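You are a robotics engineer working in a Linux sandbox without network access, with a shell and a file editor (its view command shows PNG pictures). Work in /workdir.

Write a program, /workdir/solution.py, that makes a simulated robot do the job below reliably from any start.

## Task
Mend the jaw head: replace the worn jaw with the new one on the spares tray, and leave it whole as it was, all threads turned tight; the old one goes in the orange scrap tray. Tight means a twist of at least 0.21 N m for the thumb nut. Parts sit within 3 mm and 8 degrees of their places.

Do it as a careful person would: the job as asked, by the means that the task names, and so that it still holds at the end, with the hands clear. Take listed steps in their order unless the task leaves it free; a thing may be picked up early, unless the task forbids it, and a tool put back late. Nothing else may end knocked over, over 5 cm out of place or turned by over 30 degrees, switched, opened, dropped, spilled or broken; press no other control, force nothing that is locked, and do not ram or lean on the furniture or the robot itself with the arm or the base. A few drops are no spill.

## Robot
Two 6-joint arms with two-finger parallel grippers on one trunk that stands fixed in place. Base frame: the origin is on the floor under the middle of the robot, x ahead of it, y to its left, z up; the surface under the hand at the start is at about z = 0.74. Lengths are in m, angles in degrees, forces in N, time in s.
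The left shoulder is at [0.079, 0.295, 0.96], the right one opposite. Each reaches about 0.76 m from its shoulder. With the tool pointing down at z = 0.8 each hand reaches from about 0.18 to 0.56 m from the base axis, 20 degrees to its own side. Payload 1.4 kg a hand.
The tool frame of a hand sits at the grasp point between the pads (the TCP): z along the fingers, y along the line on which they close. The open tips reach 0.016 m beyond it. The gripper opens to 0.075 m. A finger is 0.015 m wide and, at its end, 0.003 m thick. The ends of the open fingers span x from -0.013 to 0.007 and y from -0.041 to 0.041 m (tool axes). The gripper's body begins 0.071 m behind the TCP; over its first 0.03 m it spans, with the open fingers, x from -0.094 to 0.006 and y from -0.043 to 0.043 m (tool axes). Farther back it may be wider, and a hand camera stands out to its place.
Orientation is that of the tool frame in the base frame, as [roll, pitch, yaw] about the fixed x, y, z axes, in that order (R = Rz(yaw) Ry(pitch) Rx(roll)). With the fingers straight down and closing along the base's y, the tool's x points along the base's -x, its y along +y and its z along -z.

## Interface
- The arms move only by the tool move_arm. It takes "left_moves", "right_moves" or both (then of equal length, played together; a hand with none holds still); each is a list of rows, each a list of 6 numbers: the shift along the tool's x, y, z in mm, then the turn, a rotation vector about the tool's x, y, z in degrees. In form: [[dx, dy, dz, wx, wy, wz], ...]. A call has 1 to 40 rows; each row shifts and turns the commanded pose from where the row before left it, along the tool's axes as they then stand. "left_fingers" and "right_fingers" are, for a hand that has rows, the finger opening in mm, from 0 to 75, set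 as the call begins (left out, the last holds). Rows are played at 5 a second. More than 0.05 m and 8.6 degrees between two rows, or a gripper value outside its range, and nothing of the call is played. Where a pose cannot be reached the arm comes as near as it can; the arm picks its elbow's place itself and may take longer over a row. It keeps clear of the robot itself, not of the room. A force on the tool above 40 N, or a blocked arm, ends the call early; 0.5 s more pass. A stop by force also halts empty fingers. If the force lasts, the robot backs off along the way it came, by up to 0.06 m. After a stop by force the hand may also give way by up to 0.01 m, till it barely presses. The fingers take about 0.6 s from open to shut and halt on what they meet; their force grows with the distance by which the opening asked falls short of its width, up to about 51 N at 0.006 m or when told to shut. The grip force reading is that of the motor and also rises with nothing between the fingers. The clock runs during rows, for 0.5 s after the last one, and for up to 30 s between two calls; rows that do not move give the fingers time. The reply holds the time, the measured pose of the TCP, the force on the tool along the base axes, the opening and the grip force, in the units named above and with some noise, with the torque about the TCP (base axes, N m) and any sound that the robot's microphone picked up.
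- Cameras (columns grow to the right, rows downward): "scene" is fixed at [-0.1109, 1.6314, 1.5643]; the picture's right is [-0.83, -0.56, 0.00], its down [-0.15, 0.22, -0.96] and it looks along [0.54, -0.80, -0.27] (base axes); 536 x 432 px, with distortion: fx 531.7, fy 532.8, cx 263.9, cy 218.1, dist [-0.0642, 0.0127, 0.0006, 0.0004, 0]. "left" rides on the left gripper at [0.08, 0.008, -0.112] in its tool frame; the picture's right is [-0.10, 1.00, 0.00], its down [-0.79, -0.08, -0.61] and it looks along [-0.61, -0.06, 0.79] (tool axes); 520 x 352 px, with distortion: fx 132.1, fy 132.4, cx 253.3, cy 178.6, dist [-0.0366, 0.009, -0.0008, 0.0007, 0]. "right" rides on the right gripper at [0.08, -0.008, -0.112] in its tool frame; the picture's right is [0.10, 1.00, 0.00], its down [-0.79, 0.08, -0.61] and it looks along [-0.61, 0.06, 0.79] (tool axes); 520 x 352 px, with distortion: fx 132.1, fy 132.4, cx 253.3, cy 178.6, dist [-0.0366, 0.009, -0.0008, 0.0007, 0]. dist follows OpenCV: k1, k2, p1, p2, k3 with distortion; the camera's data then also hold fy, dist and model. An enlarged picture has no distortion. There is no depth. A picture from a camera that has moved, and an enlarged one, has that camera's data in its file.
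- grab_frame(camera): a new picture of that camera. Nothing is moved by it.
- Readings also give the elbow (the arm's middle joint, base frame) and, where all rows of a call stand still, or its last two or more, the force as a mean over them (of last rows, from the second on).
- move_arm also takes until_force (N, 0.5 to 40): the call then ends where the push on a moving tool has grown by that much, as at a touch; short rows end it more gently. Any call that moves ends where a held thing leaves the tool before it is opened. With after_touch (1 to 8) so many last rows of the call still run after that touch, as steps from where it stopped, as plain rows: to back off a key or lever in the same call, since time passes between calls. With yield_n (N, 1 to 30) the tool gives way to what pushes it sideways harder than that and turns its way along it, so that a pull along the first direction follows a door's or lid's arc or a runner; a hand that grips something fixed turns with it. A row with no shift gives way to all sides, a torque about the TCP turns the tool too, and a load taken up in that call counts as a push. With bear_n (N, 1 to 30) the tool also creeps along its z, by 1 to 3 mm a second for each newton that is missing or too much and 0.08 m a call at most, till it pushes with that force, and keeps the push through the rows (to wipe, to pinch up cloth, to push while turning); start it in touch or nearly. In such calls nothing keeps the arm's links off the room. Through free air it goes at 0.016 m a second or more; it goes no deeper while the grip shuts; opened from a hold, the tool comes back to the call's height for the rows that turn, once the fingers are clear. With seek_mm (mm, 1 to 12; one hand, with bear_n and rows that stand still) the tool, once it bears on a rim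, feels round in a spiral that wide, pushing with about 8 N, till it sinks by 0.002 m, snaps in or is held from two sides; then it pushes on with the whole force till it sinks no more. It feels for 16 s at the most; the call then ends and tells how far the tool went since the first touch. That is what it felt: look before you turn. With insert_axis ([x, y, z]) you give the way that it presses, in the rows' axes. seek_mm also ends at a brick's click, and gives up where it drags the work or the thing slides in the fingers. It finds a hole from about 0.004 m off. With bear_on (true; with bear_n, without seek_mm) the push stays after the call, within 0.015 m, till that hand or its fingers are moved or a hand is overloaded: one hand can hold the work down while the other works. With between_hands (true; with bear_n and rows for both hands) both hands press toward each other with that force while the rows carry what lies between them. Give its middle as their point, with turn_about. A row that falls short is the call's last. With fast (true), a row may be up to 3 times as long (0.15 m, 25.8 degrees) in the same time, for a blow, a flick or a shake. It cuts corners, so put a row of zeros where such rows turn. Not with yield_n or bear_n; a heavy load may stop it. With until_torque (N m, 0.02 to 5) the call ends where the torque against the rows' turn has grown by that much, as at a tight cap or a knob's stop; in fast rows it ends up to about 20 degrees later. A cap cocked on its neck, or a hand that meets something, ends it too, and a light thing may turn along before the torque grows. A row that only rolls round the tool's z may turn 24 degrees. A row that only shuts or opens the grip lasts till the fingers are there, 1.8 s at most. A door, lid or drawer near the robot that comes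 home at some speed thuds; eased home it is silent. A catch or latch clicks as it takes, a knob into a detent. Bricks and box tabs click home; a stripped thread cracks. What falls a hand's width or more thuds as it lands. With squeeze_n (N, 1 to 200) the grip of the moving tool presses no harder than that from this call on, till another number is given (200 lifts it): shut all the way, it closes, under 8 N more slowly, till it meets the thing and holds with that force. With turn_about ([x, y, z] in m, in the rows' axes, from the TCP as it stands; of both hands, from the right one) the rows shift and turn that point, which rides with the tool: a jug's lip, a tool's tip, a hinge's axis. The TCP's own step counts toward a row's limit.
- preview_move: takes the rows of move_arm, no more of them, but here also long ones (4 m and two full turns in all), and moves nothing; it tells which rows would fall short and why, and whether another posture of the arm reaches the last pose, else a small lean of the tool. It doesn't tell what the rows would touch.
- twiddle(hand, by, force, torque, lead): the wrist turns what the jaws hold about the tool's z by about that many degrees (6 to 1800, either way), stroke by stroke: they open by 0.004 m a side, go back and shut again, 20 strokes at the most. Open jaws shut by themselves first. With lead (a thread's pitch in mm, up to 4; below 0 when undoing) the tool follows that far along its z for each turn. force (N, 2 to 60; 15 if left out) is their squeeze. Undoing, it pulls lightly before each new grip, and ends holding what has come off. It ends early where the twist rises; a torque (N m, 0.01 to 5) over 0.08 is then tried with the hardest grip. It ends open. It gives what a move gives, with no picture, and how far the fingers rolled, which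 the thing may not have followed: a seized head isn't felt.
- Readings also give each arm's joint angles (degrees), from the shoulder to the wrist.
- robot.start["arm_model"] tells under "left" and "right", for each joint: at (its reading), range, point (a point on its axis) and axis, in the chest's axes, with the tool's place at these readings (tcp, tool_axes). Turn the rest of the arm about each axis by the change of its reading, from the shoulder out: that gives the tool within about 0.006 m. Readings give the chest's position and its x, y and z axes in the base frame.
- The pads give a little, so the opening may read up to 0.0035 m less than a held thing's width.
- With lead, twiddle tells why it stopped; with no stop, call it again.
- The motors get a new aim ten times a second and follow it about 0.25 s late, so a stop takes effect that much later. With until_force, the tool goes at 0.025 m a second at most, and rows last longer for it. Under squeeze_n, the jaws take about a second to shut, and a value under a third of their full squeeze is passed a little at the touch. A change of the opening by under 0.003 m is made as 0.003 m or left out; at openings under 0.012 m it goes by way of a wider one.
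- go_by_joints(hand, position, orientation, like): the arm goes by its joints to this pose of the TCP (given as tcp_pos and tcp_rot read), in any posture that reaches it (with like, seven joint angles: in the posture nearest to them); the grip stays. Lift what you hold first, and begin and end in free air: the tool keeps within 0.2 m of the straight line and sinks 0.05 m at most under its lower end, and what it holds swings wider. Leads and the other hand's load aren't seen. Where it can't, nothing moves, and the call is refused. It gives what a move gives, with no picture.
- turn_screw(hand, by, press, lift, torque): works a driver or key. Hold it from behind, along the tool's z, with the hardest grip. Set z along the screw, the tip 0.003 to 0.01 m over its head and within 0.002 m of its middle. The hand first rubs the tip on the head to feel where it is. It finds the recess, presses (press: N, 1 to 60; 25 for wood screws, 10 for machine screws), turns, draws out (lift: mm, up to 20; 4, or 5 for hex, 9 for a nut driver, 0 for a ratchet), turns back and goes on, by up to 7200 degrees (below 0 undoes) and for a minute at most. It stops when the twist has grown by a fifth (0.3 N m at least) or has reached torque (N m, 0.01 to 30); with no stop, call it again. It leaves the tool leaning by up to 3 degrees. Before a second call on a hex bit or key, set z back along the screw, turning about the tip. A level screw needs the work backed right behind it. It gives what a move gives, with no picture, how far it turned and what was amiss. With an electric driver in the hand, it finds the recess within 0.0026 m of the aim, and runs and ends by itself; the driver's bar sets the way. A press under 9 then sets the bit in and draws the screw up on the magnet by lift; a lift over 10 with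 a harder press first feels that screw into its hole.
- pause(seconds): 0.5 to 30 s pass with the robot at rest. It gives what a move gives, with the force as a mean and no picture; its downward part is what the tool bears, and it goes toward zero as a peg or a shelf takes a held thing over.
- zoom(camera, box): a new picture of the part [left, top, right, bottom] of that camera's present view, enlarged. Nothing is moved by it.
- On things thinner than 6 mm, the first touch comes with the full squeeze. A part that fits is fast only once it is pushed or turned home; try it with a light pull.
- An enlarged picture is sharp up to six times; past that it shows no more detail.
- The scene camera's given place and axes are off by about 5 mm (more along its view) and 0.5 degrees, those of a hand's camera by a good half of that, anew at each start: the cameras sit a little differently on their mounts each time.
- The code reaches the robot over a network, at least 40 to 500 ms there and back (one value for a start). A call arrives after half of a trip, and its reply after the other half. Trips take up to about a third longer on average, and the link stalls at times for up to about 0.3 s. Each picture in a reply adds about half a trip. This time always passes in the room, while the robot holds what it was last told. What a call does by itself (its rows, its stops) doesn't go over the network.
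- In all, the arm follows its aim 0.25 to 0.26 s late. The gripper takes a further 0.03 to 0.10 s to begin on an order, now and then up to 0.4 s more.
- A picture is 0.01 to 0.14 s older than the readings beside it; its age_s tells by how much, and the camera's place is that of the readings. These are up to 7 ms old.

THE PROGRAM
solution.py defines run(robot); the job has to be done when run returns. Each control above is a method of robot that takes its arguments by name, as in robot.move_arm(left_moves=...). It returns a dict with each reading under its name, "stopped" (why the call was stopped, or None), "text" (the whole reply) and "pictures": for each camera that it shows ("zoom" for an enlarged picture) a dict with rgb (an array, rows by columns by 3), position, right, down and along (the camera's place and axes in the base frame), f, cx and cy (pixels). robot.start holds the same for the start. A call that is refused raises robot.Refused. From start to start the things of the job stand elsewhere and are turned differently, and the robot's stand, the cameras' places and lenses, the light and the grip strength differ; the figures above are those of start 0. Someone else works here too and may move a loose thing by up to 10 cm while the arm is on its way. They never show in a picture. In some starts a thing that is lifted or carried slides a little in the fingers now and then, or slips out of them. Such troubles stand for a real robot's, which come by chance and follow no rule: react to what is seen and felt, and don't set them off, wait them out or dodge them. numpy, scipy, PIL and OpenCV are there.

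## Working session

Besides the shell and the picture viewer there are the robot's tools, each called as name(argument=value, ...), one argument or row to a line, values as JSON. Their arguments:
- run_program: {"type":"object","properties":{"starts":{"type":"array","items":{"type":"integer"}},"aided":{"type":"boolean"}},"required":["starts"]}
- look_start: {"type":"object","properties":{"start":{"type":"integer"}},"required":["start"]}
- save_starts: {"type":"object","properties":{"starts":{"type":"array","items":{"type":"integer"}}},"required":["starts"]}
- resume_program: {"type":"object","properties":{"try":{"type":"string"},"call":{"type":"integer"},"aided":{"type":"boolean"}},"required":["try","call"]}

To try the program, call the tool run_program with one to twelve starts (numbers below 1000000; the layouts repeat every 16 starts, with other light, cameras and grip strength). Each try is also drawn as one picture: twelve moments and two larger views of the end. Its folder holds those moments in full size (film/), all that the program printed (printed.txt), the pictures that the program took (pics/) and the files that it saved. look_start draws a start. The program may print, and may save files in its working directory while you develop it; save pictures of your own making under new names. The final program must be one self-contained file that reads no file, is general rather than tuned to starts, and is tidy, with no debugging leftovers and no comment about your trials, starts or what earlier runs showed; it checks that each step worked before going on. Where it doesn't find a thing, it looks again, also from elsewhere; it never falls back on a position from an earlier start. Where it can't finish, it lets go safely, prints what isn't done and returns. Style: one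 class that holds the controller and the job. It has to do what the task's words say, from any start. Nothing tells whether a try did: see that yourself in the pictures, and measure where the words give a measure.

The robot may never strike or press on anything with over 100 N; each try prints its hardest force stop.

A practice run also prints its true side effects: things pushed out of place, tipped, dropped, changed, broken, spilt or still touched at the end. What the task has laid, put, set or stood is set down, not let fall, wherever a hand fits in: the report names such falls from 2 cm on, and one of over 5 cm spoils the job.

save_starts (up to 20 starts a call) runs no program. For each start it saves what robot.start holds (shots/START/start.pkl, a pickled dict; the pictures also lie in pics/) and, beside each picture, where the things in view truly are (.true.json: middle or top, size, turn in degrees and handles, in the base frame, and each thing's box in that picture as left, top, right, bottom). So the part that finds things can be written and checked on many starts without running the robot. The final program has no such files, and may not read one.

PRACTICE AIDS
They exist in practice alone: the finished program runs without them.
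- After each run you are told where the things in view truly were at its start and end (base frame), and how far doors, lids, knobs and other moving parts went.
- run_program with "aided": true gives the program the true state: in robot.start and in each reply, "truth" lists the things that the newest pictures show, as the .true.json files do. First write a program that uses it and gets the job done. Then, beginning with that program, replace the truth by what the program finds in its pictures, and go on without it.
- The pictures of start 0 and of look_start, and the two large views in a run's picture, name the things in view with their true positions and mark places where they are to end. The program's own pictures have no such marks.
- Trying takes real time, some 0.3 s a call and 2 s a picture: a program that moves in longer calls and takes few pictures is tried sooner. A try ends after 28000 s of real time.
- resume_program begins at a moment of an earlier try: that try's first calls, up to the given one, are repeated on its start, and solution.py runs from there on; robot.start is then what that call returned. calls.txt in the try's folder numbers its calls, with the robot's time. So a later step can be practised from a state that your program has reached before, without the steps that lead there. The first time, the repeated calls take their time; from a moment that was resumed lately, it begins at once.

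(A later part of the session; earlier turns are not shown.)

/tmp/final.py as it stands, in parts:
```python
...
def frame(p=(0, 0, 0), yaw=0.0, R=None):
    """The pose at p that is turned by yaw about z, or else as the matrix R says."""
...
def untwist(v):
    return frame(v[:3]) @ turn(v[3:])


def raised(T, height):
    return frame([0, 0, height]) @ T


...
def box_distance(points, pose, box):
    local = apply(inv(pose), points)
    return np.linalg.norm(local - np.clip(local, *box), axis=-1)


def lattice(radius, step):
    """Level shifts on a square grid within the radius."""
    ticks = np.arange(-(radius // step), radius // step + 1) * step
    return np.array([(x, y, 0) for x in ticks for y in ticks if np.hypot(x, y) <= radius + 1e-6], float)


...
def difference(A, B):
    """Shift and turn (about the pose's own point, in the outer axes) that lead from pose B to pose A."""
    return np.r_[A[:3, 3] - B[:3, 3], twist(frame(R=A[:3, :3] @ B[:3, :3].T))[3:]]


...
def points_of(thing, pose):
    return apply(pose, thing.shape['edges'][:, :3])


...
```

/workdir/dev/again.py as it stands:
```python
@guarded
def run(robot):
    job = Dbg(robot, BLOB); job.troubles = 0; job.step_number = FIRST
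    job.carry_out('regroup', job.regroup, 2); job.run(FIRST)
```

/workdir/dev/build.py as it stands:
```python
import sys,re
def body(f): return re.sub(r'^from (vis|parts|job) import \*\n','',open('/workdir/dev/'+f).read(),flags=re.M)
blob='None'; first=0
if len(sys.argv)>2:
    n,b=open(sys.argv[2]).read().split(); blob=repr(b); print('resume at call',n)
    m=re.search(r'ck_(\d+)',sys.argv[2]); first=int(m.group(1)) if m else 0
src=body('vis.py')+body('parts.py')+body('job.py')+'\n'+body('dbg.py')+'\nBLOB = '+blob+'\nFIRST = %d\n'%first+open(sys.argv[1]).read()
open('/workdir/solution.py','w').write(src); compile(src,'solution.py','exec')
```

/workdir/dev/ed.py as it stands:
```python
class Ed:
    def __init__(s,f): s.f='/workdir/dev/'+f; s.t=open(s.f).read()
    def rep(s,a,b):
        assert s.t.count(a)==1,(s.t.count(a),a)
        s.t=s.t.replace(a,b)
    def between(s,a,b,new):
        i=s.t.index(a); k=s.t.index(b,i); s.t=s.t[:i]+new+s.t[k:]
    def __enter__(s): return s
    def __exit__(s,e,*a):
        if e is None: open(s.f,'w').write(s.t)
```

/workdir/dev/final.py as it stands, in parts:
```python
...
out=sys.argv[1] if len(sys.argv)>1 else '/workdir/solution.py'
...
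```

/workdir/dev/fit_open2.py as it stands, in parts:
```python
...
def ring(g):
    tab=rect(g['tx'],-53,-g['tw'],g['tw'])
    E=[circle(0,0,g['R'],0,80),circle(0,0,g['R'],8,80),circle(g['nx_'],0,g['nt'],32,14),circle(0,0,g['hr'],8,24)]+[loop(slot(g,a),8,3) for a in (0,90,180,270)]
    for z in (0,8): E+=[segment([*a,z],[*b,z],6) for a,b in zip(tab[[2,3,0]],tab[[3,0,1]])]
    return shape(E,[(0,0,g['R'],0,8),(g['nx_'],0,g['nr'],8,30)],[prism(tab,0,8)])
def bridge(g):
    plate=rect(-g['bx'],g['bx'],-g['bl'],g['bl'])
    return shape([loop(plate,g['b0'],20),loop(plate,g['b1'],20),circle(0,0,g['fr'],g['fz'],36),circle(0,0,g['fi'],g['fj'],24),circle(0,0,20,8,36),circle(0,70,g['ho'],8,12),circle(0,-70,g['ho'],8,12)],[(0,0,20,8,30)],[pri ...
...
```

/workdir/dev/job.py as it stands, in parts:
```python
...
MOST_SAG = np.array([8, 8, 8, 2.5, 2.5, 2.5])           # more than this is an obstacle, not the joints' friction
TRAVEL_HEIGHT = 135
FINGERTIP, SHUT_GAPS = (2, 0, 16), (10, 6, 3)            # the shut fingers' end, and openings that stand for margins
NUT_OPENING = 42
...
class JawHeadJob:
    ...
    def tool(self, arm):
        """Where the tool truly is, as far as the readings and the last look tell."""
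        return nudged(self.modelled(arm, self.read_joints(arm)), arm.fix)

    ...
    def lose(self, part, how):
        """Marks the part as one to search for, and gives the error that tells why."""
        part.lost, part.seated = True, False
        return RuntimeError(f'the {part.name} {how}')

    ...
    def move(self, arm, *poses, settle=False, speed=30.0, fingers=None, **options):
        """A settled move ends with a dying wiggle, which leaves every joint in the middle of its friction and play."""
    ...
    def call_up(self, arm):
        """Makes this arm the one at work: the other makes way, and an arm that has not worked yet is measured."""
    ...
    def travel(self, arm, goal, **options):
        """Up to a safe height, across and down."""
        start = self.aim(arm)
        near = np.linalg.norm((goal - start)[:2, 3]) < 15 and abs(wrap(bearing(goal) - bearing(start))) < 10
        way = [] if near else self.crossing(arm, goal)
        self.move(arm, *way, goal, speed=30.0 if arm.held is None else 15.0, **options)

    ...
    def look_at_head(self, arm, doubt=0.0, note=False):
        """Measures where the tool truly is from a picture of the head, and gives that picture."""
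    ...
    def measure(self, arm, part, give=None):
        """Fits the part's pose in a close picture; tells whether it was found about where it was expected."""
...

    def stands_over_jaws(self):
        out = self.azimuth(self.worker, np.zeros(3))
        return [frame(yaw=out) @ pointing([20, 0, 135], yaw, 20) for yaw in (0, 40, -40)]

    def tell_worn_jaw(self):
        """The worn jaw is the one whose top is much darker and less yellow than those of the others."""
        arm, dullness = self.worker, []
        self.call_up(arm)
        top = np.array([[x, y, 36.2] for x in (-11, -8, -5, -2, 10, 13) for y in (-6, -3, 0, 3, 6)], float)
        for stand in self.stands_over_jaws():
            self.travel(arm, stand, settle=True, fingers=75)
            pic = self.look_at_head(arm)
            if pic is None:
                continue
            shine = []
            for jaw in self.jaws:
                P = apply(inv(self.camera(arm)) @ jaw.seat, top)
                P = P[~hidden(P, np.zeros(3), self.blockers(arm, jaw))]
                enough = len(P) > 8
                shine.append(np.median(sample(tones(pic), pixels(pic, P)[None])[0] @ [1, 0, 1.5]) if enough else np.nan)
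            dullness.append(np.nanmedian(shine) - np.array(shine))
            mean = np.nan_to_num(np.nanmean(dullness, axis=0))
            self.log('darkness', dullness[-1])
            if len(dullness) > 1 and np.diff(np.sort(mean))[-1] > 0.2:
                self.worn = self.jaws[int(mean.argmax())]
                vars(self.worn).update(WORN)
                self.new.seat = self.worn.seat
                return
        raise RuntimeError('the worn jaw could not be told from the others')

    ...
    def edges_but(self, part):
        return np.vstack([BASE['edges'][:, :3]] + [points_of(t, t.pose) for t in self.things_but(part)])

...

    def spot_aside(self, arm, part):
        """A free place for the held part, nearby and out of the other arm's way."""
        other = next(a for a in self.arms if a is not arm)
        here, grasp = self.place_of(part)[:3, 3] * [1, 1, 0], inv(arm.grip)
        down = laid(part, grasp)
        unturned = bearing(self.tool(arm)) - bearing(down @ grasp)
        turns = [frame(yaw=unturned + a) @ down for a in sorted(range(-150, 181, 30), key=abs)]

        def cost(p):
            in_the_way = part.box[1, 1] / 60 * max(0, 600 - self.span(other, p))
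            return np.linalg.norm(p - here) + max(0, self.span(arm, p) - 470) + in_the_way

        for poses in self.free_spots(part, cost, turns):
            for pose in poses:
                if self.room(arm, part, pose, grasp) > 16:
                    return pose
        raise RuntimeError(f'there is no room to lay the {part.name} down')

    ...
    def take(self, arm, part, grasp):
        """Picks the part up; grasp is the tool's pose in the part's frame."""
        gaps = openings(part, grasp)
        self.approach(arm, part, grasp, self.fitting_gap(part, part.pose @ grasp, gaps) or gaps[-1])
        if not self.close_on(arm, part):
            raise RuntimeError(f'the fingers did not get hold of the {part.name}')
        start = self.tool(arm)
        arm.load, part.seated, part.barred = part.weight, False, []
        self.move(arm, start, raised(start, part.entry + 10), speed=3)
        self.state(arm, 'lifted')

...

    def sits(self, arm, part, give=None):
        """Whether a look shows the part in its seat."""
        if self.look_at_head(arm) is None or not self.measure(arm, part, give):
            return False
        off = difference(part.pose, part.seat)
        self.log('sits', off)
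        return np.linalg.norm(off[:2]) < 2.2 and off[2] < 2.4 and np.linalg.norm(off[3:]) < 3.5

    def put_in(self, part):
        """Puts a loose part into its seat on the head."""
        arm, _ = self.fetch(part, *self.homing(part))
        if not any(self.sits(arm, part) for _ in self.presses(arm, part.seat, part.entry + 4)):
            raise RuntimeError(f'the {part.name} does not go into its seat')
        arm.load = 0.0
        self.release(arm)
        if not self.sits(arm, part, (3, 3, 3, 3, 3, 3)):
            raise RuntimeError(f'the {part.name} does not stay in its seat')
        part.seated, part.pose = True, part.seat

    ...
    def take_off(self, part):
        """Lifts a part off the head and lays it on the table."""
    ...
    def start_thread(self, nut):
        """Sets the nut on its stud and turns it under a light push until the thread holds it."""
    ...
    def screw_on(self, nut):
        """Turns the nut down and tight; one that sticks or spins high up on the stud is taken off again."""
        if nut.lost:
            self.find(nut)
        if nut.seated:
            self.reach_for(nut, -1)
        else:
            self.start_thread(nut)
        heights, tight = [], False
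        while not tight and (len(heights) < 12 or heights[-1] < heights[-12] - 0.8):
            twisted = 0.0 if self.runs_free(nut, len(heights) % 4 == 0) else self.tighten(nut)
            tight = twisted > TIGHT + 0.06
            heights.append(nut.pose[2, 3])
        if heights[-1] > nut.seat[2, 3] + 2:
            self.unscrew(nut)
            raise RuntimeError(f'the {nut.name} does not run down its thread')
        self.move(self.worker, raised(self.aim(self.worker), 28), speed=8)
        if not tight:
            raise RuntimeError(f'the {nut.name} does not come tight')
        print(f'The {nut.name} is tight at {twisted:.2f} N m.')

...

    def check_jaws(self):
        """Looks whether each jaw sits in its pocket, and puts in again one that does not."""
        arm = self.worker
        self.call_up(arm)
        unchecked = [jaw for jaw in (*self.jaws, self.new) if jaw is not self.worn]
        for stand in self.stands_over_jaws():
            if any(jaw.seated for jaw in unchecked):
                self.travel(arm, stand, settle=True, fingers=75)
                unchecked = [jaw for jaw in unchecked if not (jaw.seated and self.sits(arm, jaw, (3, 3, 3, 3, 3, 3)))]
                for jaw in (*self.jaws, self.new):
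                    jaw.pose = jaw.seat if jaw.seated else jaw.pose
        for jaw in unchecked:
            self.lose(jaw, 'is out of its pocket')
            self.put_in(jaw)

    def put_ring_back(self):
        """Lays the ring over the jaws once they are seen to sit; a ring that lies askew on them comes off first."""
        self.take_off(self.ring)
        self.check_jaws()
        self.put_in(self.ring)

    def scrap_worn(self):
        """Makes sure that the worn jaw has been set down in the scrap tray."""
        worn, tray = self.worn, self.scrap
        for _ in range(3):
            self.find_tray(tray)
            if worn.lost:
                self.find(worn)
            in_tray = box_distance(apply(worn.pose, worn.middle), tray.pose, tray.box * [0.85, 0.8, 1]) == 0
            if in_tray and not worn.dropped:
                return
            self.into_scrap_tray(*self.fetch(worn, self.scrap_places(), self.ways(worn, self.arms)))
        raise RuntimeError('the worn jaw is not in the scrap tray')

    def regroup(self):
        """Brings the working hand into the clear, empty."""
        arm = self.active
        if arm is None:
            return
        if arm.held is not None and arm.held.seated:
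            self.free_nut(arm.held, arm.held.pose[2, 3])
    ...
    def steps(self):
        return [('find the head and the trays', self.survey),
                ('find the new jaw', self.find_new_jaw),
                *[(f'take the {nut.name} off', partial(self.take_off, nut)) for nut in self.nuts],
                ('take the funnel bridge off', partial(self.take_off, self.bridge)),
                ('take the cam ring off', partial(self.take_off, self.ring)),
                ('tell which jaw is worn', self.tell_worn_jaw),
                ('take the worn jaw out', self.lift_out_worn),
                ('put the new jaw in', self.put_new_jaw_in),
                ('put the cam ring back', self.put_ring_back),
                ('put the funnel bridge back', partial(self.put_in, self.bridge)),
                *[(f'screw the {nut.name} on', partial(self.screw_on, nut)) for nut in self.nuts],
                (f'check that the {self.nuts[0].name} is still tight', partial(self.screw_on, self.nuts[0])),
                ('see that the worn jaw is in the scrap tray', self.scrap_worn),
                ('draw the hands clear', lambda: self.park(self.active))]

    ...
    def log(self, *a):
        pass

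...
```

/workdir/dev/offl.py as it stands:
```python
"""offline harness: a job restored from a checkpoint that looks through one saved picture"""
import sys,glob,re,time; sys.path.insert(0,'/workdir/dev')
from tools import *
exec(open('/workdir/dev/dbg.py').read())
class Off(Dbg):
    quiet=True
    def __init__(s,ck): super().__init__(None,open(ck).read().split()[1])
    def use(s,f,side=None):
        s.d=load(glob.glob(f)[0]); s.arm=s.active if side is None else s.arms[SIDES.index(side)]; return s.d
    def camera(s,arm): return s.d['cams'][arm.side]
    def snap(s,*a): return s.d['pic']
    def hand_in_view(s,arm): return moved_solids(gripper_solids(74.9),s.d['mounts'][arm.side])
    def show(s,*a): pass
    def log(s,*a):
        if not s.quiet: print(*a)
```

View /tmp/s.png

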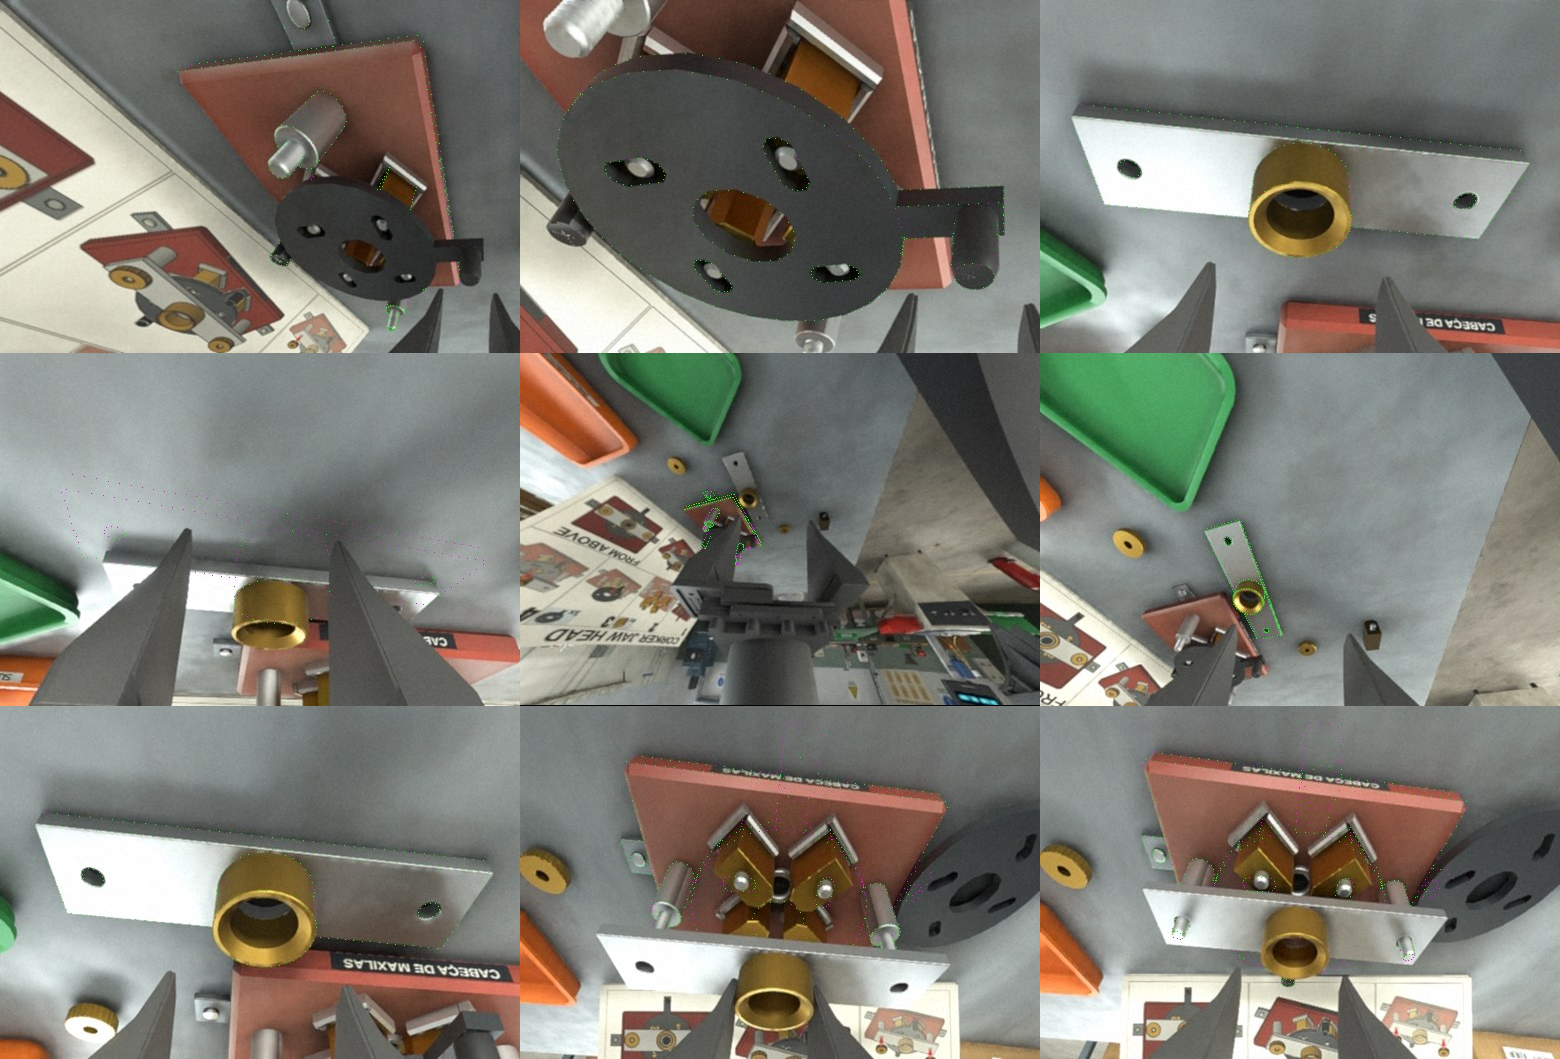

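```bash
cd /workdir
sed -n 298,545p runs/037_start2035/log.txt | grep -v "pic d" | cut -c1-190 | awk 'NR<70 || NR>150'
```

```text
1577.6 STEP 12 screw the left thumb nut on
1577.6 plan left thumb nut right -30.0 25.0 [  0.    70.    80.5    0.     0.   115.15] True
1584.3 measure left thumb nut 0.99 72 [ 2.28 -0.62  0.77 -0.03  0.23  0.02] at [-147.7    48.37    1.61   -0.06    0.08  108.  ]
1584.3 flipped (0.5818181818181818, 110)
1590.0 descent [-1.03 -2.09 -0.45  0.03 -0.14  0.39]
1590.0 measure left thumb nut 0.95 78 [-1.02  1.21  0.83  0.15  0.19 -0.02] at [-148.54   47.02    2.44   -0.14    0.36  107.98]
1590.0 flipped (0.5673076923076923, 104)
1594.8 descent [-0.65 -1.12 -0.38 -0.15  0.16  0.23]
1594.8 measure left thumb nut 0.88 78 [ 0.27  0.27  0.34  0.13 -0.01 -0.01] at [-148.88   47.2     2.78   -0.04    0.47  107.97]
1594.8 flipped (0.5523809523809524, 105)
1594.8 round tool [-149.85   42.77   20.56] lag [-0.39 -0.67 -0.23 -0.09  0.1   0.14] F [-0.5, -0.2, 0.5] T [-0.02, 0.02, -0.03] gap 47.6 0.0
1599.8 lifted tool [-150.33   41.3    38.79] lag [-0.4  -1.25 -3.91 -0.33  0.19  0.04] F [-0.4, 0.4, -0.1] T [-0.03, -0.01, -0.03] gap 28.8 53.6
1608.4 head right 0.63 388 [-0.59  0.27  2.   -0.02 -0.25 -0.34]
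1608.4 measure left thumb nut 0.93 55 [ 1.07  0.26 -0.64  0.02 -0.29  0.  ] at [ -0.81  73.17 102.05   0.36  -0.44 115.09]
1614.0 head right 0.69 377 [-0.64  1.37  1.19  0.27 -0.67 -0.44]
1614.0 measure left thumb nut 0.93 55 [ 0.29 -0.07 -0.12 -0.16 -0.23  0.  ] at [  0.14  70.16  83.08   0.7    0.56 115.76]
1614.0 line up [ 0.14  0.16 -5.92 -0.08  0.75  0.61]
1619.3 head right 0.66 388 [-0.14  0.19 -0.41  0.03  0.04  0.02]
1619.3 measure left thumb nut 0.91 55 [-0.39  0.01  0.2   0.06  0.01  0.  ] at [ -0.64  69.79  89.93   0.11   0.08 115.15]
1619.3 line up [-0.64 -0.21  0.93 -0.01  0.12  0.  ]
1625.9 pressed tool [ 2.05 65.86 98.66] lag [-0.36  0.92  9.94  0.66  0.08 -0.24] F [0.7, 0.4, 2.7] T [0.04, 0.34, 0.04] gap 28.8 53.7
1625.9 head right 0.66 366 [-0.37  0.7  -0.85  0.09 -0.1   0.11]
1631.4 head right 0.68 392 [ 0.24 -1.19  1.2  -0.46  0.27  0.29]
1631.4 measure left thumb nut 0.93 55 [ 0.38  0.12 -0.27  0.39  0.01 -0.  ] at [  0.43  70.14  90.72   0.08  -0.35 114.75]
1631.4 line up [-0.33  1.77  1.72  0.29 -0.1  -0.4 ]
1636.8 head right 0.66 395 [-0.18  1.05 -1.07  0.38 -0.31 -0.25]
1636.8 measure left thumb nut 0.96 54 [ 0.17  0.01 -0.09 -0.01 -0.11 -0.  ] at [  0.8   69.32  91.65   0.36   0.08 115.4 ]
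1636.8 line up [0.03 0.95 2.65 0.11 0.29 0.25]
1642.1 head right 0.69 389 [ 0.52 -0.17  0.11 -0.05 -0.05  0.01]
1642.1 measure left thumb nut 0.95 55 [-0.15 -0.03  0.09 -0.12  0.11 -0.  ] at [  1.23  67.29  87.04  -0.17   0.43 115.24]
1642.1 line up [ 0.46 -1.08 -1.96 -0.38  0.07  0.08]
1647.4 head right 0.65 389 [-0.89  0.23 -0.09  0.05  0.24 -0.01]
1652.6 head right 0.67 390 [-0.33 -0.19 -0.19  0.12  0.22 -0.14]
1652.6 measure left thumb nut 0.96 55 [-0.1  -0.    0.04  0.08  0.04 -0.  ] at [  0.51  68.01  89.96  -0.04   0.49 115.35]
1652.6 line up [-0.25 -0.36  0.96 -0.37  0.19  0.2 ]
1659.1 pressed tool [  6.27  65.41 103.63] lag [ 2.98  2.39 14.69  1.03 -0.81 -0.28] F [2.6, 0.0, 4.8] T [0.01, 0.05, 0.02] gap 28.8 54.0
1659.1 head right 0.69 374 [ 0.75 -0.65  0.72 -0.25  0.16  0.15]
1659.1 measure left thumb nut 0.95 55 [-0.21 -0.03  0.12 -0.    0.05  0.  ] at [  3.3   71.11  84.93  -0.21  -1.85 114.71]
1664.9 head right 0.66 385 [-0.34  0.81 -0.48  0.23 -0.34 -0.13]
1664.9 measure left thumb nut 0.94 54 [ 0.27  0.03 -0.12 -0.05 -0.18 -0.  ] at [  1.14  70.01  89.15   0.09   0.02 115.17]
1664.9 line up [1.14 0.01 0.15 0.02 0.08 0.02]
1670.2 head right 0.66 382 [-0.6   0.14  0.01 -0.09 -0.09  0.19]
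1675.6 head right 0.65 393 [-0.07  0.02  0.58  0.02 -0.11  0.11]
1680.8 head right 0.63 390 [-0.11 -0.02 -0.51  0.05 -0.06 -0.1 ]
1685.9 head right 0.69 386 [-0.94 -0.35  0.16 -0.18  0.16  0.23]
1685.9 measure left thumb nut 0.93 55 [-0.03 -0.02  0.02 -0.01  0.05 -0.  ] at [  0.2   68.91  87.92  -0.09   0.06 114.93]
1685.9 line up [ 0.2  -1.09 -1.08 -0.08 -0.03 -0.22]
1692.2 pressed tool [ 2.45 66.04 98.38] lag [-0.08  1.4   9.45  0.56  0.02 -0.22] F [-2.4, -0.2, 1.4] T [0.02, -0.21, -0.02] gap 28.8 53.8
1692.2 head right 0.67 368 [-0.12  1.14 -1.27  0.3  -0.13 -0.1 ]
1692.2 measure left thumb nut 0.95 55 [ 0.19  0.07 -0.15  0.49  0.26  0.  ] at [ -0.07  70.92  80.72   0.37   0.51 115.03]
1696.5 first turn tool [-3.66 68.39 99.22] lag [ 2.2   0.55  8.2   0.01 -1.18  0.86] F [-1.8, -0.3, -0.4] T [-0.17, -0.11, 0.05] gap 28.8 53.8
1698.6 pulled tool [ -5.62  69.43 102.04] lag [ -1.83   0.38 -31.19  -0.85   1.94   0.22] F [4.6, 0.5, -12.7] T [-0.19, 0.17, 0.04] gap 28.8 54.5
1708.6 head right 0.65 411 [ 0.22 -0.85  1.62 -0.33  0.43 -0.22]
1708.6 measure left thumb nut 0.85 81 [-0.02 -1.    1.01  0.    0.   -0.  ] at [  0.96  70.29  81.51  -0.     0.   108.07]
1716.9 turned tool [ -1.62  69.9  102.71] lag [ 2.11  0.71  0.4   0.08 -0.33  0.51] F [0.0, -0.3, -0.1] T [-0.15, 0.03, 0.03] gap 28.9 31.1
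1721.7 LAG tool [  0.25  67.37 105.14] lag [-0.93  1.    3.17  0.37 -0.39  0.03] F [-1.6, -0.3, 0.2] T [-0.02, -0.03, -0.01] gap 41.9 0.0
1726.3 head right 0.66 412 [ 0.72 -1.54  1.03 -0.72  0.39 -0.13]
1726.3 measure left thumb nut 0.89 80 [-0.02  0.01 -0.04  0.   -0.   -0.  ] at [ -0.    69.97  81.14   0.    -0.   108.17]
1734.3 turned tool [ -4.25  70.22 104.07] lag [-0.52  1.04  2.13  0.47 -0.26  0.68] F [-0.3, -0.5, -0.5] T [-0.12, 0.04, 0.04] gap 29.2 31.2
1745.3 turned tool [ -2.99  71.07 104.48] lag [ 0.74  1.89  2.87  0.31 -0.39  0.39] F [2.6, 1.0, 1.1] T [-0.07, 0.07, 0.03] gap 29.6 26.6
1756.1 turned tool [ -2.41  70.23 103.97] lag [ 1.32  1.05  2.7   0.31 -0.38  0.69] F [-3.3, -1.4, 0.6] T [-0.05, -0.04, 0.03] gap 29.6 26.8
1764.6 head right 0.67 413 [-0.63 -0.42  0.28 -0.22  0.08  0.33]
1764.6 measure left thumb nut 0.86 79 [ 0.   -0.27 -0.13  0.   -0.   -0.  ] at [  0.26  70.09  80.01   0.     0.   108.3 ]
1772.8 turned tool [ -4.84  70.3  102.77] lag [-1.11  1.12  1.96  0.55  0.04  0.7 ] F [-2.2, -1.8, -0.3] T [0.0, 0.01, 0.07] gap 29.3 26.3
1777.6 LAG tool [  0.83  66.78 103.57] lag [-0.35  0.41  3.09  0.3  -0.24 -0.49] F [-1.8, -0.2, -0.3] T [0.0, 0.0, -0.03] gap 42.2 0.1
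1782.2 head right 0.67 412 [ 0.56  0.47 -0.22  0.31 -0.16 -0.32]
1782.2 measure left thumb nut 0.9 78 [ 0.   -0.03  0.06  0.    0.    0.  ] at [  0.03  70.01  79.74   0.     0.   108.02]
1790.0 turned tool [-4.02 70.03 99.64] lag [-0.29  0.85 -0.9   0.15  0.19  0.77] F [0.9, 0.2, 0.5] T [-0.2, 0.11, 0.05] gap 28.9 26.0
1794.6 LAG tool [  0.82  67.08 103.13] lag [-0.36  0.71  2.92  0.23 -0.19 -0.26] F [-2.3, -0.4, -0.1] T [0.01, -0.02, 0.0] gap 41.9 0.2
2309.8 pulled tool [  1.5   67.29 104.49] lag [  0.32   0.91 -27.82  -0.73   0.3    0.03] F [1.4, 1.6, -10.5] T [0.04, -0.09, -0.03] gap 28.6 53.6
2321.8 turned tool [  1.17  68.18 103.95] lag [ -0.01   1.81 -11.68  -0.02  -0.06  -0.96] F [0.1, 1.1, -8.4] T [0.19, 0.21, -0.01] gap 29.0 53.2
2323.4 pulled tool [  0.8  68.4 104.4] lag [ -0.39   2.03 -28.24  -1.23   0.26   0.08] F [-2.2, 1.8, -8.6] T [-0.03, -0.19, -0.04] gap 29.0 53.0
2335.6 turned tool [  1.3   68.48 104.96] lag [  0.12   2.11 -11.01  -0.04   0.03  -0.41] F [4.7, 0.7, -3.7] T [0.18, 0.34, -0.02] gap 29.3 54.3
2337.0 pulled tool [  1.64  68.13 105.39] lag [  0.46   1.75 -27.58  -0.92   0.25   0.13] F [0.9, 1.2, -8.8] T [-0.05, -0.24, -0.03] gap 29.3 54.4
2347.1 head right 0.71 655 [-0.49 -0.07 -0.17  0.01 -0.02  0.1 ]
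2347.1 measure left thumb nut 0.82 79 [-0.    0.58  0.05 -0.   -0.   -0.  ] at [-0.13 70.57 80.56 -0.   -0.   12.24]
2354.7 turned tool [  1.88  66.52 103.03] lag [  0.69   0.15 -13.32  -0.7    0.15  -0.66] F [0.6, -0.3, -4.8] T [0.08, 0.02, -0.04] gap 29.4 54.0
2356.1 pulled tool [  2.29  66.53 104.16] lag [  1.1    0.15 -29.2   -1.34   0.25  -0.02] F [1.4, 1.2, -10.3] T [0.03, -0.19, -0.01] gap 29.4 54.1
2368.3 turned tool [  1.95  67.29 103.63] lag [  0.77   0.93 -13.06  -0.49   0.11  -0.81] F [2.1, 1.0, -5.2] T [0.12, 0.19, -0.05] gap 29.2 53.9
2369.8 pulled tool [  2.28  67.25 105.25] lag [  1.1    0.87 -28.43  -1.15   0.31   0.18] F [3.3, 1.6, -8.5] T [0.01, -0.21, -0.02] gap 29.2 53.8
2382.0 turned tool [ -0.45  64.63 112.55] lag [-1.63 -1.74 -4.47 -0.7   0.16 -0.16] F [-1.0, -0.4, -0.5] T [-0.05, -0.01, 0.03] gap 28.6 54.2
2383.4 pulled tool [  1.18  65.01 130.64] lag [-0.   -1.36 -3.38 -0.57  0.1  -0.21] F [-1.6, 0.1, -0.7] T [-0.01, 0.0, 0.02] gap 28.6 53.5
2383.4 CHECKPOINT 12t2 call 967 real 1560
2383.4 TROUBLE the left thumb nut does not run down its thread
2396.2 measure left thumb nut 0.96 57 [ 0.47  1.05 -0.75  0.1  -0.44  0.  ] at [-149.45   42.78   23.56    0.63   -0.39  108.  ]
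2399.8 down tool [-148.05   42.12   22.37] lag [0.78 0.21 8.31 0.44 0.02 0.01] F [-1.1, 0.0, 3.8] T [-0.02, 0.07, -0.01] gap 28.6 53.0
2407.6 measure left thumb nut 0.99 72 [-0.32  0.21  0.37  0.16  0.14 -0.  ] at [-148.21   44.7     1.21   -0.02    0.24  107.9 ]
2407.6 flipped (0.6454545454545455, 110)
2407.6 plan left thumb nut right -30.0 28.0 [  0.    70.    80.5    0.     0.   108.15] True
2414.3 measure left thumb nut 0.96 72 [-0.2  -0.59 -0.47  0.1   0.14  0.  ] at [-147.59   44.69    0.74   -0.09    0.43  107.9 ]
```

```bash
cd /workdir && sed -n 298,537p runs/037_start2035/log.txt | grep -v "pic d" | grep -v "^ *[0-9.]* \(head\|LAG\)" | cut -c1-210 | awk 'NR>44 && NR<96'
```

```text
1782.2 measure left thumb nut 0.9 78 [ 0.   -0.03  0.06  0.    0.    0.  ] at [  0.03  70.01  79.74   0.     0.   108.02]
1790.0 turned tool [-4.02 70.03 99.64] lag [-0.29  0.85 -0.9   0.15  0.19  0.77] F [0.9, 0.2, 0.5] T [-0.2, 0.11, 0.05] gap 28.9 26.0
1799.2 measure left thumb nut 0.87 79 [ 0.04 -0.14  0.2   0.    0.    0.  ] at [  0.12  70.09  79.61  -0.     0.   108.23]
1807.1 turned tool [ -3.69  69.67 100.25] lag [ 0.04  0.49 -0.15  0.05  0.27  0.22] F [2.5, 1.1, 0.0] T [-0.16, 0.04, -0.01] gap 28.9 31.7
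1818.0 turned tool [ -3.6   70.32 101.2 ] lag [ 0.13  1.14  1.13  0.56 -0.16  0.57] F [-0.4, -1.0, -0.4] T [-0.15, 0.09, 0.02] gap 29.3 25.1
1826.4 measure left thumb nut 0.91 79 [ 0.01 -0.12 -0.11  0.   -0.    0.  ] at [  0.11  70.05  78.83   0.    -0.   108.13]
1834.2 turned tool [ -3.95  69.39 100.69] lag [-0.22  0.21  1.06  0.29  0.45  0.49] F [-1.2, -0.6, -0.5] T [-0.1, 0.04, 0.04] gap 29.6 25.9
1843.7 measure left thumb nut 0.89 79 [-0.05 -0.77 -0.06  0.   -0.   -0.  ] at [  0.75  70.19  78.44   0.    -0.   107.95]
1851.5 turned tool [-4.29 69.6  97.49] lag [-0.56  0.41 -1.75  0.25  0.14  0.54] F [-0.1, -0.2, -0.4] T [-0.08, 0.06, 0.02] gap 29.6 26.5
1862.5 turned tool [ -1.54  70.82 100.76] lag [ 2.19  1.63  1.85  0.51 -0.43  0.25] F [-0.1, -0.6, 0.2] T [-0.1, 0.01, 0.03] gap 29.2 30.7
1873.6 turned tool [ -3.24  70.38 100.18] lag [ 0.5   1.2   1.61  0.24 -0.38  0.2 ] F [-3.2, -2.5, 0.5] T [0.1, -0.16, 0.07] gap 28.8 31.7
1882.0 measure left thumb nut 0.87 78 [0.02 0.1  0.21 0.   0.   0.  ] at [ -0.1   69.99  77.65  -0.     0.   108.31]
1889.8 turned tool [-3.45 69.51 97.  ] lag [ 0.29  0.32 -1.45  0.12  0.02  0.46] F [0.5, -0.6, -0.5] T [-0.18, 0.12, 0.03] gap 28.9 31.7
1900.7 turned tool [-2.52 69.73 99.78] lag [ 1.21  0.54  1.66  0.27 -0.37  0.42] F [-0.7, -0.5, -0.7] T [-0.14, 0.03, 0.05] gap 29.3 26.3
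1911.5 turned tool [-2.23 69.74 96.65] lag [ 1.5   0.55 -1.14  0.63 -0.4   0.81] F [-0.3, -0.9, -0.1] T [-0.12, 0.07, 0.03] gap 29.6 26.5
1922.5 turned tool [-2.39 69.44 98.09] lag [ 1.34  0.26  0.64  0.18 -0.38  0.27] F [-3.2, -1.9, -0.1] T [0.15, -0.13, 0.04] gap 29.6 26.6
1930.7 measure left thumb nut 0.85 81 [-0.05 -0.04  0.36  0.   -0.    8.  ] at [  0.06  69.97  76.67   0.    -0.   116.12]
1938.7 turned tool [-4.04 69.95 99.17] lag [-0.3   0.77  1.7   0.22  0.14  0.58] F [-0.1, -0.1, -0.5] T [-0.15, 0.08, 0.06] gap 29.3 25.9
1947.9 measure left thumb nut 0.86 79 [-0.03 -0.03  0.26  0.   -0.   -0.  ] at [  0.03  69.98  76.6    0.    -0.   108.14]
1955.7 turned tool [-3.87 69.64 97.14] lag [-0.14  0.45 -0.26  0.16  0.22  0.86] F [-0.5, 0.2, 0.0] T [-0.12, 0.17, 0.01] gap 28.9 26.2
1966.5 turned tool [-3.03 70.36 99.  ] lag [ 0.7   1.17  1.93  0.63 -0.01  0.69] F [-1.0, -0.1, 0.6] T [-0.15, 0.05, 0.02] gap 28.8 31.2
1977.4 turned tool [-1.98 70.71 97.11] lag [ 1.76  1.52  0.38  0.46 -0.04  0.6 ] F [0.5, 1.1, -0.1] T [-0.1, 0.07, 0.02] gap 29.2 25.8
1985.8 measure left thumb nut 0.81 79 [-0.06 -0.02  0.26  0.   -0.   -8.  ] at [  0.04  69.95  75.86   0.    -0.   100.16]
1993.7 turned tool [-4.3  69.89 97.42] lag [-0.56  0.71  0.76  0.4   0.48  0.39] F [-1.2, -0.1, 0.2] T [-0.13, 0.04, 0.06] gap 29.5 26.2
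2003.8 NOTE tool [-0.24 69.82 98.6 ] lag [ 2.27  0.64  0.1   0.15  0.02 -0.88] F [0.2, -0.6, 1.7] T [0.17, -0.03, -0.15] gap 29.6 26.3 stopped in row 12 (right hand): the torque grew by the amount asked; the co
2003.8 turned tool [-0.24 69.82 98.6 ] lag [ 2.27  0.64  0.1   0.15  0.02 -0.88] F [0.2, -0.6, 1.7] T [0.17, -0.03, -0.15] gap 29.6 26.3 stopped in row 12 (right hand): the torque grew by the amount asked; the 
2020.3 measure left thumb nut 0.74 78 [-0.07 -0.07  0.67  0.   -0.   -0.  ] at [ 0.07 69.93 76.19  0.   -0.   89.06]
2033.9 tighten left thumb nut height 76.19 idle [ 0.01  0.04 -0.01  0.04  0.02] twists [0.09 0.13 0.1  0.18 0.27 0.29 0.42]
2035.1 strokes (np.float64(60.15095082719742), 28, 48)
2047.1 measure left thumb nut 0.81 80 [ 0.03 -1.26  1.15  0.   -0.   -0.  ] at [ 0.3  68.78 77.34  0.   -0.   12.03]
2054.8 turned tool [ 2.69 64.53 97.68] lag [  1.51  -1.84 -15.46  -1.34  -0.75   0.02] F [1.2, 0.3, -4.1] T [0.0, -0.25, -0.02] gap 28.7 53.8
2066.7 turned tool [  1.64  66.86 100.15] lag [  0.46   0.49 -13.32  -0.77  -0.21  -0.31] F [0.3, 0.1, -5.2] T [0.03, 0.0, -0.05] gap 28.8 54.1
2078.4 turned tool [  1.92  66.59 101.56] lag [  0.74   0.22 -12.25  -0.77  -0.21   0.09] F [-2.6, 0.5, -5.7] T [-0.06, -0.21, -0.01] gap 29.2 54.3
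2090.0 turned tool [  2.07  66.58 101.25] lag [  0.89   0.21 -12.88  -0.7   -0.47  -0.25] F [4.3, 0.4, -3.4] T [0.0, 0.1, -0.07] gap 29.4 54.7
2099.4 measure left thumb nut 0.85 79 [ 0.03 -1.13 -0.06  0.    0.    0.  ] at [ 0.27 68.9  78.61  0.    0.   12.28]
2107.1 turned tool [  2.13  65.38 100.27] lag [  0.95  -0.99 -14.14  -1.2   -0.52  -0.1 ] F [-0.6, 0.2, -4.6] T [-0.04, -0.18, -0.04] gap 29.3 53.4
2118.7 turned tool [  1.65  66.31 102.35] lag [  0.47  -0.06 -12.4   -0.43  -0.67  -0.1 ] F [1.8, 0.4, -4.5] T [0.06, 0.14, -0.02] gap 28.7 54.1
2130.4 turned tool [  2.13  66.09 101.65] lag [  0.95  -0.28 -13.42  -0.72  -0.38  -0.11] F [-0.5, 0.3, -4.4] T [0.06, -0.02, -0.03] gap 28.7 53.8
2131.8 pulled tool [  1.98  66.09 102.98] lag [  0.8   -0.29 -29.1   -1.68   0.09   0.17] F [0.0, 0.0, -8.8] T [-0.03, -0.21, 0.01] gap 28.7 54.5
2144.0 turned tool [  1.99  66.39 102.85] lag [  0.81   0.02 -12.57  -0.33  -0.27   0.08] F [0.6, 1.7, -4.1] T [-0.03, -0.02, -0.01] gap 29.2 54.1
2145.4 pulled tool [  1.7   66.39 103.77] lag [  0.51   0.01 -28.64  -1.07   0.16   0.42] F [0.6, 0.5, -10.3] T [0.01, -0.13, -0.02] gap 29.2 54.3
2155.5 measure left thumb nut 0.78 81 [-0.09  0.17 -3.48 -0.   -0.   -0.  ] at [-0.12 70.14 76.47 -0.   -0.   12.14]
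2163.2 turned tool [ 2.04 64.27 94.88] lag [  0.86  -2.1  -17.38  -1.2   -0.6   -0.32] F [-1.1, 0.3, -4.8] T [-0.03, -0.08, -0.03] gap 29.4 54.5
2173.7 measure left thumb nut 0.82 80 [-0.08  0.46  0.   -0.   -0.   -0.  ] at [-0.18 70.43 76.8  -0.   -0.   12.25]
2181.7 turned tool [ 1.28 65.67 97.62] lag [  0.1   -0.7  -14.98  -1.01  -0.44  -0.31] F [2.8, 1.4, -5.3] T [0.0, 0.21, -0.04] gap 29.3 54.1
2193.3 turned tool [  1.71  66.8  101.1 ] lag [  0.53   0.43 -11.83  -0.57  -0.14  -0.72] F [3.0, 1.1, -3.6] T [0.0, 0.17, -0.04] gap 28.9 54.0
2205.0 turned tool [  0.51  68.72 102.59] lag [ -0.67   2.35 -10.68  -0.01   0.1   -0.48] F [-2.7, 0.9, -5.3] T [0.13, -0.09, -0.03] gap 28.6 54.1
2214.6 measure left thumb nut 0.9 78 [-0.06  0.57  0.08 -0.   -0.   -0.  ] at [-0.17 70.54 77.88 -0.   -0.   12.02]
2222.3 turned tool [ 1.53 66.73 99.23] lag [  0.35   0.36 -14.44  -0.78  -0.33  -0.48] F [-0.9, -0.8, -4.4] T [0.05, 0.01, 0.0] gap 29.0 53.4
2232.7 measure left thumb nut 0.95 79 [-0.07  0.65  0.1  -0.   -0.   -0.  ] at [-0.2  70.63 78.31  0.   -0.   12.26]
2240.4 turned tool [  1.96  65.97 100.23] lag [  0.78  -0.4  -13.88  -0.95  -0.45  -0.24] F [3.1, 1.1, -5.4] T [0.07, -0.01, -0.03] gap 29.3 53.8
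```

```bash
cd /workdir && cp dev/job.py dev/job_037.py && python3 - <<'EOF'
import sys; sys.path.insert(0,'dev')
from ed import Ed
with Ed('job.py') as e:
    e.rep('stands_over_jaws(self)','stands_over_head(self)')
    e.t=e.t.replace('stands_over_jaws()','stands_over_head()')
    e.rep('''    def spot_aside(self, arm, part):
''','''    def way_out(self, part):
        """The shortest level shift after which the part, lifted a little, can rise and catch nothing above it."""
        edges = self.edges_but(part)

        def space(shift):
            return box_distance(edges, raised(frame(shift) @ part.pose, FIRST_LIFT), part.box).min()

        def is_free(shift):
            way = [s * shift for s in (0.25, 0.5, 0.75)] + [shift + [0, 0, z] for z in range(0, 100, 7)]
            return all(space(d) > needed for d in way)

        needed = min(space(np.zeros(3)) - 2, 10)
        return next(filter(is_free, sorted(lattice(72, 6), key=np.linalg.norm)), np.zeros(3))

    def spot_aside(self, arm, part):
''')
    e.rep('''TRAVEL_HEIGHT = 135
''','''FIRST_LIFT, TRAVEL_HEIGHT = 14, 135
''')
    e.rep('''        start = self.tool(arm)
        arm.load, part.seated, part.barred = part.weight, False, []
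        self.move(arm, start, raised(start, part.entry + 10), speed=3)
''','''        start, out = self.tool(arm), frame((0, 0, 0) if part.seated else self.way_out(part))
        self.log('way out', out[:3, 3])
        arm.load, part.seated, part.barred = part.weight, False, []
        low, high = raised(start, FIRST_LIFT), raised(start, part.entry + 10)
        self.move(arm, start, low, out @ low, out @ high, speed=3)
''')
    e.between('    def sits(self','    def put_in(self','''    def sits(self, arm, part, give=None, play=1.0):
        """Whether a look shows the part down in its seat; play widens the limits on its shift and turn there."""
        if self.look_at_head(arm) is None or not self.measure(arm, part, give):
            return False
        off = difference(part.pose, part.seat)
        self.log('sits', part.name, off)
        return np.linalg.norm(off[:2]) < 2.2 * play and off[2] < 2.4 and np.linalg.norm(off[3:] / [1, 1, play]) < 3.5

    def check_seats(self, parts, play=1.0):
        """Looks from above whether those of the parts that were seated still are; any other is marked as lost."""
        arm, unchecked = self.worker, [part for part in parts if part.seated]
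        self.call_up(arm)
        for stand in self.stands_over_head():
            if unchecked:
                self.travel(arm, stand, settle=True, fingers=75)
                unchecked = [part for part in unchecked if not self.sits(arm, part, (3, 3, 3, 3, 3, 3), play)]
                for part in parts:
                    part.pose = part.seat if part.seated else part.pose
        for part in unchecked:
            print(f'Checking the head: {self.lose(part, "is out of its seat")}.')

''')
    e.between('    def check_jaws(self','    def scrap_worn(self','''    def put_ring_back(self):
        """Lays the ring over the jaws once they are seen to sit; a ring that lies askew on them comes off first."""
        jaws = [jaw for jaw in (*self.jaws, self.new) if jaw is not self.worn]
        self.take_off(self.ring)
        self.check_seats(jaws)
        for jaw in jaws:
            if not jaw.seated:
                self.put_in(jaw)
        self.put_in(self.ring)

    def put_bridge_back(self):
        """Builds the head up to its bridge, until a look shows both ring and bridge in their seats."""
        for _ in range(4):
            self.check_seats([self.ring, self.bridge], play=2.5)
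            if self.ring.seated and self.bridge.seated:
                return
            for nut in self.nuts:
                self.take_off(nut)
            if not self.ring.seated:
                self.take_off(self.bridge)
                self.put_ring_back()
            self.put_in(self.bridge)
        raise RuntimeError('the cam ring and the funnel bridge do not stay in their seats')

''')
    e.rep("('put the funnel bridge back', partial(self.put_in, self.bridge))","('put the funnel bridge back', self.put_bridge_back)")
    e.rep('''        else:
            self.start_thread(nut)
''','''        else:
            self.put_bridge_back()
            self.start_thread(nut)
''')
EOF
cat > /tmp/t9.py <<'EOF'
import sys; sys.path.insert(0,'/workdir/dev')
from offl import *
j=Off('runs/037_start2035/ck_10t1.txt'); b=j.bridge; b.lost=False
for p in ([-93.25,-80.42,0,0,0,-1.4],[-150,-89,0,0,0,0],[-85,-60,0,0,0,0],[-100,0,0,0,0,0],[-115,0,0,0,0,0],[-160,0,0,0,0,90],[-130,60,0,0,0,45],[-85,-100,0,0,0,0]):
    b.pose=untwist(np.array(p,float)); t=time.time(); print(p,j.way_out(b),round(time.time()-t,2))
b.pose=untwist(np.array([-150,-89,0,0,0,0.]))
n=j.nuts[0]
for p in ([-75,15,0,0,0,0],[-75,40,0,0,0,0],[-40,50,20,0,0,0],[-30,-70,20,0,0,0],[0,40,73,0,0,0],[-148,47,0,0,0,0]):
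    n.pose=untwist(np.array(p,float)); t=time.time(); print(p,j.way_out(n),round(time.time()-t,2))
j=Off('runs/035_start2035/ck_7t1.txt'); w=j.worn
w.pose=untwist(np.array([-12.5,-30.5,30.,31.5,-79.8,-114.6])); print(j.way_out(w), j.way_out(j.new), j.way_out(j.ring), j.way_out(j.bridge))
EOF
python3 /tmp/t9.py; python3 dev/final.py /tmp/final_check.py
```

```text
[-93.25, -80.42, 0, 0, 0, -1.4] [-12. -24.   0.] 0.03
[-150, -89, 0, 0, 0, 0] [0. 0. 0.] 0.0
[-85, -60, 0, 0, 0, 0] [-30.   0.   0.] 0.03
[-100, 0, 0, 0, 0, 0] [0. 0. 0.] 0.09
[-115, 0, 0, 0, 0, 0] [0. 0. 0.] 0.0
[-160, 0, 0, 0, 0, 90] [0. 0. 0.] 0.0
[-130, 60, 0, 0, 0, 45] [0. 0. 0.] 0.0
[-85, -100, 0, 0, 0, 0] [0. 0. 0.] 0.0
[-75, 15, 0, 0, 0, 0] [ 0. 12.  0.] 0.01
[-75, 40, 0, 0, 0, 0] [0. 0. 0.] 0.0
[-40, 50, 20, 0, 0, 0] [0. 0. 0.] 0.0
[-30, -70, 20, 0, 0, 0] [-6. -6.  0.] 0.01
[0, 40, 73, 0, 0, 0] [0. 0. 0.] 0.0
[-148, 47, 0, 0, 0, 0] [0. 0. 0.] 0.0
[0. 0. 0.] [0. 0. 0.] [0. 0. 0.] [0. 0. 0.]
2015 lines; over 130: 0 over 120: 0 max 120
```

```bash
cd /workdir && python3 - <<'EOF'
import sys; sys.path.insert(0,'dev')
from ed import Ed
with Ed('job.py') as e:
    e.between('    def way_out(self','    def spot_aside(self','''    def way_out(self, part):
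        """The handiest level shift that brings a part, lifted a little, out from under the ring and the bridge."""
        edges = self.edges_but(part)
        roof = np.vstack([points_of(p, p.pose) for p in (self.ring, self.bridge) if p is not part])

        def lack(points, shifts):
            poses = [raised(frame(d) @ part.pose, FIRST_LIFT) for d in shifts]
            return max(0, 12 - min(box_distance(points, T, part.box).min() for T in poses))

        def caught(shift):
            return lack(roof, [shift + [0, 0, z] for z in range(0, 90, 10)])

        def cost(shift):
            return np.linalg.norm(shift) + 2 * lack(edges, [shift / 2, shift]) + 10 * caught(shift)

        return min(lattice(72, 6), key=cost) if caught(np.zeros(3)) > 2 else np.zeros(3)

''')
EOF
python3 /tmp/t9.py; python3 dev/final.py /tmp/final_check.py; python3 dev/build.py dev/again.py runs/037_start2035/ck_10t1.txt
```

```text
[-93.25, -80.42, 0, 0, 0, -1.4] [-12. -24.   0.] 0.28
[-150, -89, 0, 0, 0, 0] [0. 0. 0.] 0.0
[-85, -60, 0, 0, 0, 0] [-36.  -6.   0.] 0.26
[-100, 0, 0, 0, 0, 0] [-24.   0.   0.] 0.26
[-115, 0, 0, 0, 0, 0] [-6.  0.  0.] 0.24
[-160, 0, 0, 0, 0, 90] [  0. -42.   0.] 0.25
[-130, 60, 0, 0, 0, 45] [-24.  18.   0.] 0.26
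[-85, -100, 0, 0, 0, 0] [-12.  -6.   0.] 0.25
[-75, 15, 0, 0, 0, 0] [-18.  24.   0.] 0.3
[-75, 40, 0, 0, 0, 0] [0. 0. 0.] 0.0
[-40, 50, 20, 0, 0, 0] [-18.  18.   0.] 0.3
[-30, -70, 20, 0, 0, 0] [  0. -12.   0.] 0.3
[0, 40, 73, 0, 0, 0] [0. 0. 0.] 0.0
[-148, 47, 0, 0, 0, 0] [0. 0. 0.] 0.0
[0. 0. 0.] [0. 0. 0.] [0. 0. 0.] [0. 0. 0.]
2018 lines; over 130: 0 over 120: 0 max 120
resume at call 455
```

resume_program(
  try="037_start2035",
  call=455,
  aided=true,
)

```text
start 2035: the program ran to its end; ended at 2156 s after 412 calls; force stops 0; side effects: none; picture: runs/038_start2035/film.png
truly, at the start (base frame, m): jaw middle [0.534, -0.179, 0.781], turned 90.0 degrees; jaw middle [0.285, -0.349, 0.765], turned -10.0 degrees; cam ring middle [0.522, -0.196, 0.812], turned -135.0 degrees; funnel bridge middle [0.534, -0.209, 0.82], turned -135.0 degrees; thumb nut middle [0.583, -0.159, 0.82], turned -135.0 degrees; thumb nut middle [0.484, -0.258, 0.82], turned -135.0 degrees; orange scrap tray top [0.403, -0.502, 0.744], turned -135.0 degrees; spares tray middle [0.289, -0.35, 0.748], turned -100.0 degrees; scrap tray middle [0.403, -0.502, 0.755], turned -135.0 degrees
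truly, at the end (base frame, m): jaw middle [0.534, -0.178, 0.781], turned 90.0 degrees; jaw middle [0.505, -0.208, 0.781], turned -180.0 degrees; cam ring middle [0.523, -0.196, 0.812], turned -136.0 degrees; funnel bridge middle [0.535, -0.209, 0.82], turned -135.0 degrees; thumb nut middle [0.583, -0.159, 0.82], turned -86.0 degrees; thumb nut middle [0.484, -0.258, 0.82], turned -5.0 degrees; worn jaw middle [0.407, -0.5, 0.765], turned 149.0 degrees; orange scrap tray top [0.403, -0.502, 0.744], turned -135.0 degrees; spares tray middle [0.289, -0.35, 0.748], turned -100.0 degrees; scrap tray middle [0.403, -0.502, 0.755], turned -135.0 degrees; leaflet middle [0.711, -0.357, 0.873], turned -127.0 degrees
The right thumb nut is tight at 0.38 N m.
The left thumb nut is tight at 0.42 N m.
The right thumb nut is tight at 0.38 N m.
The jaw head is mended.
```

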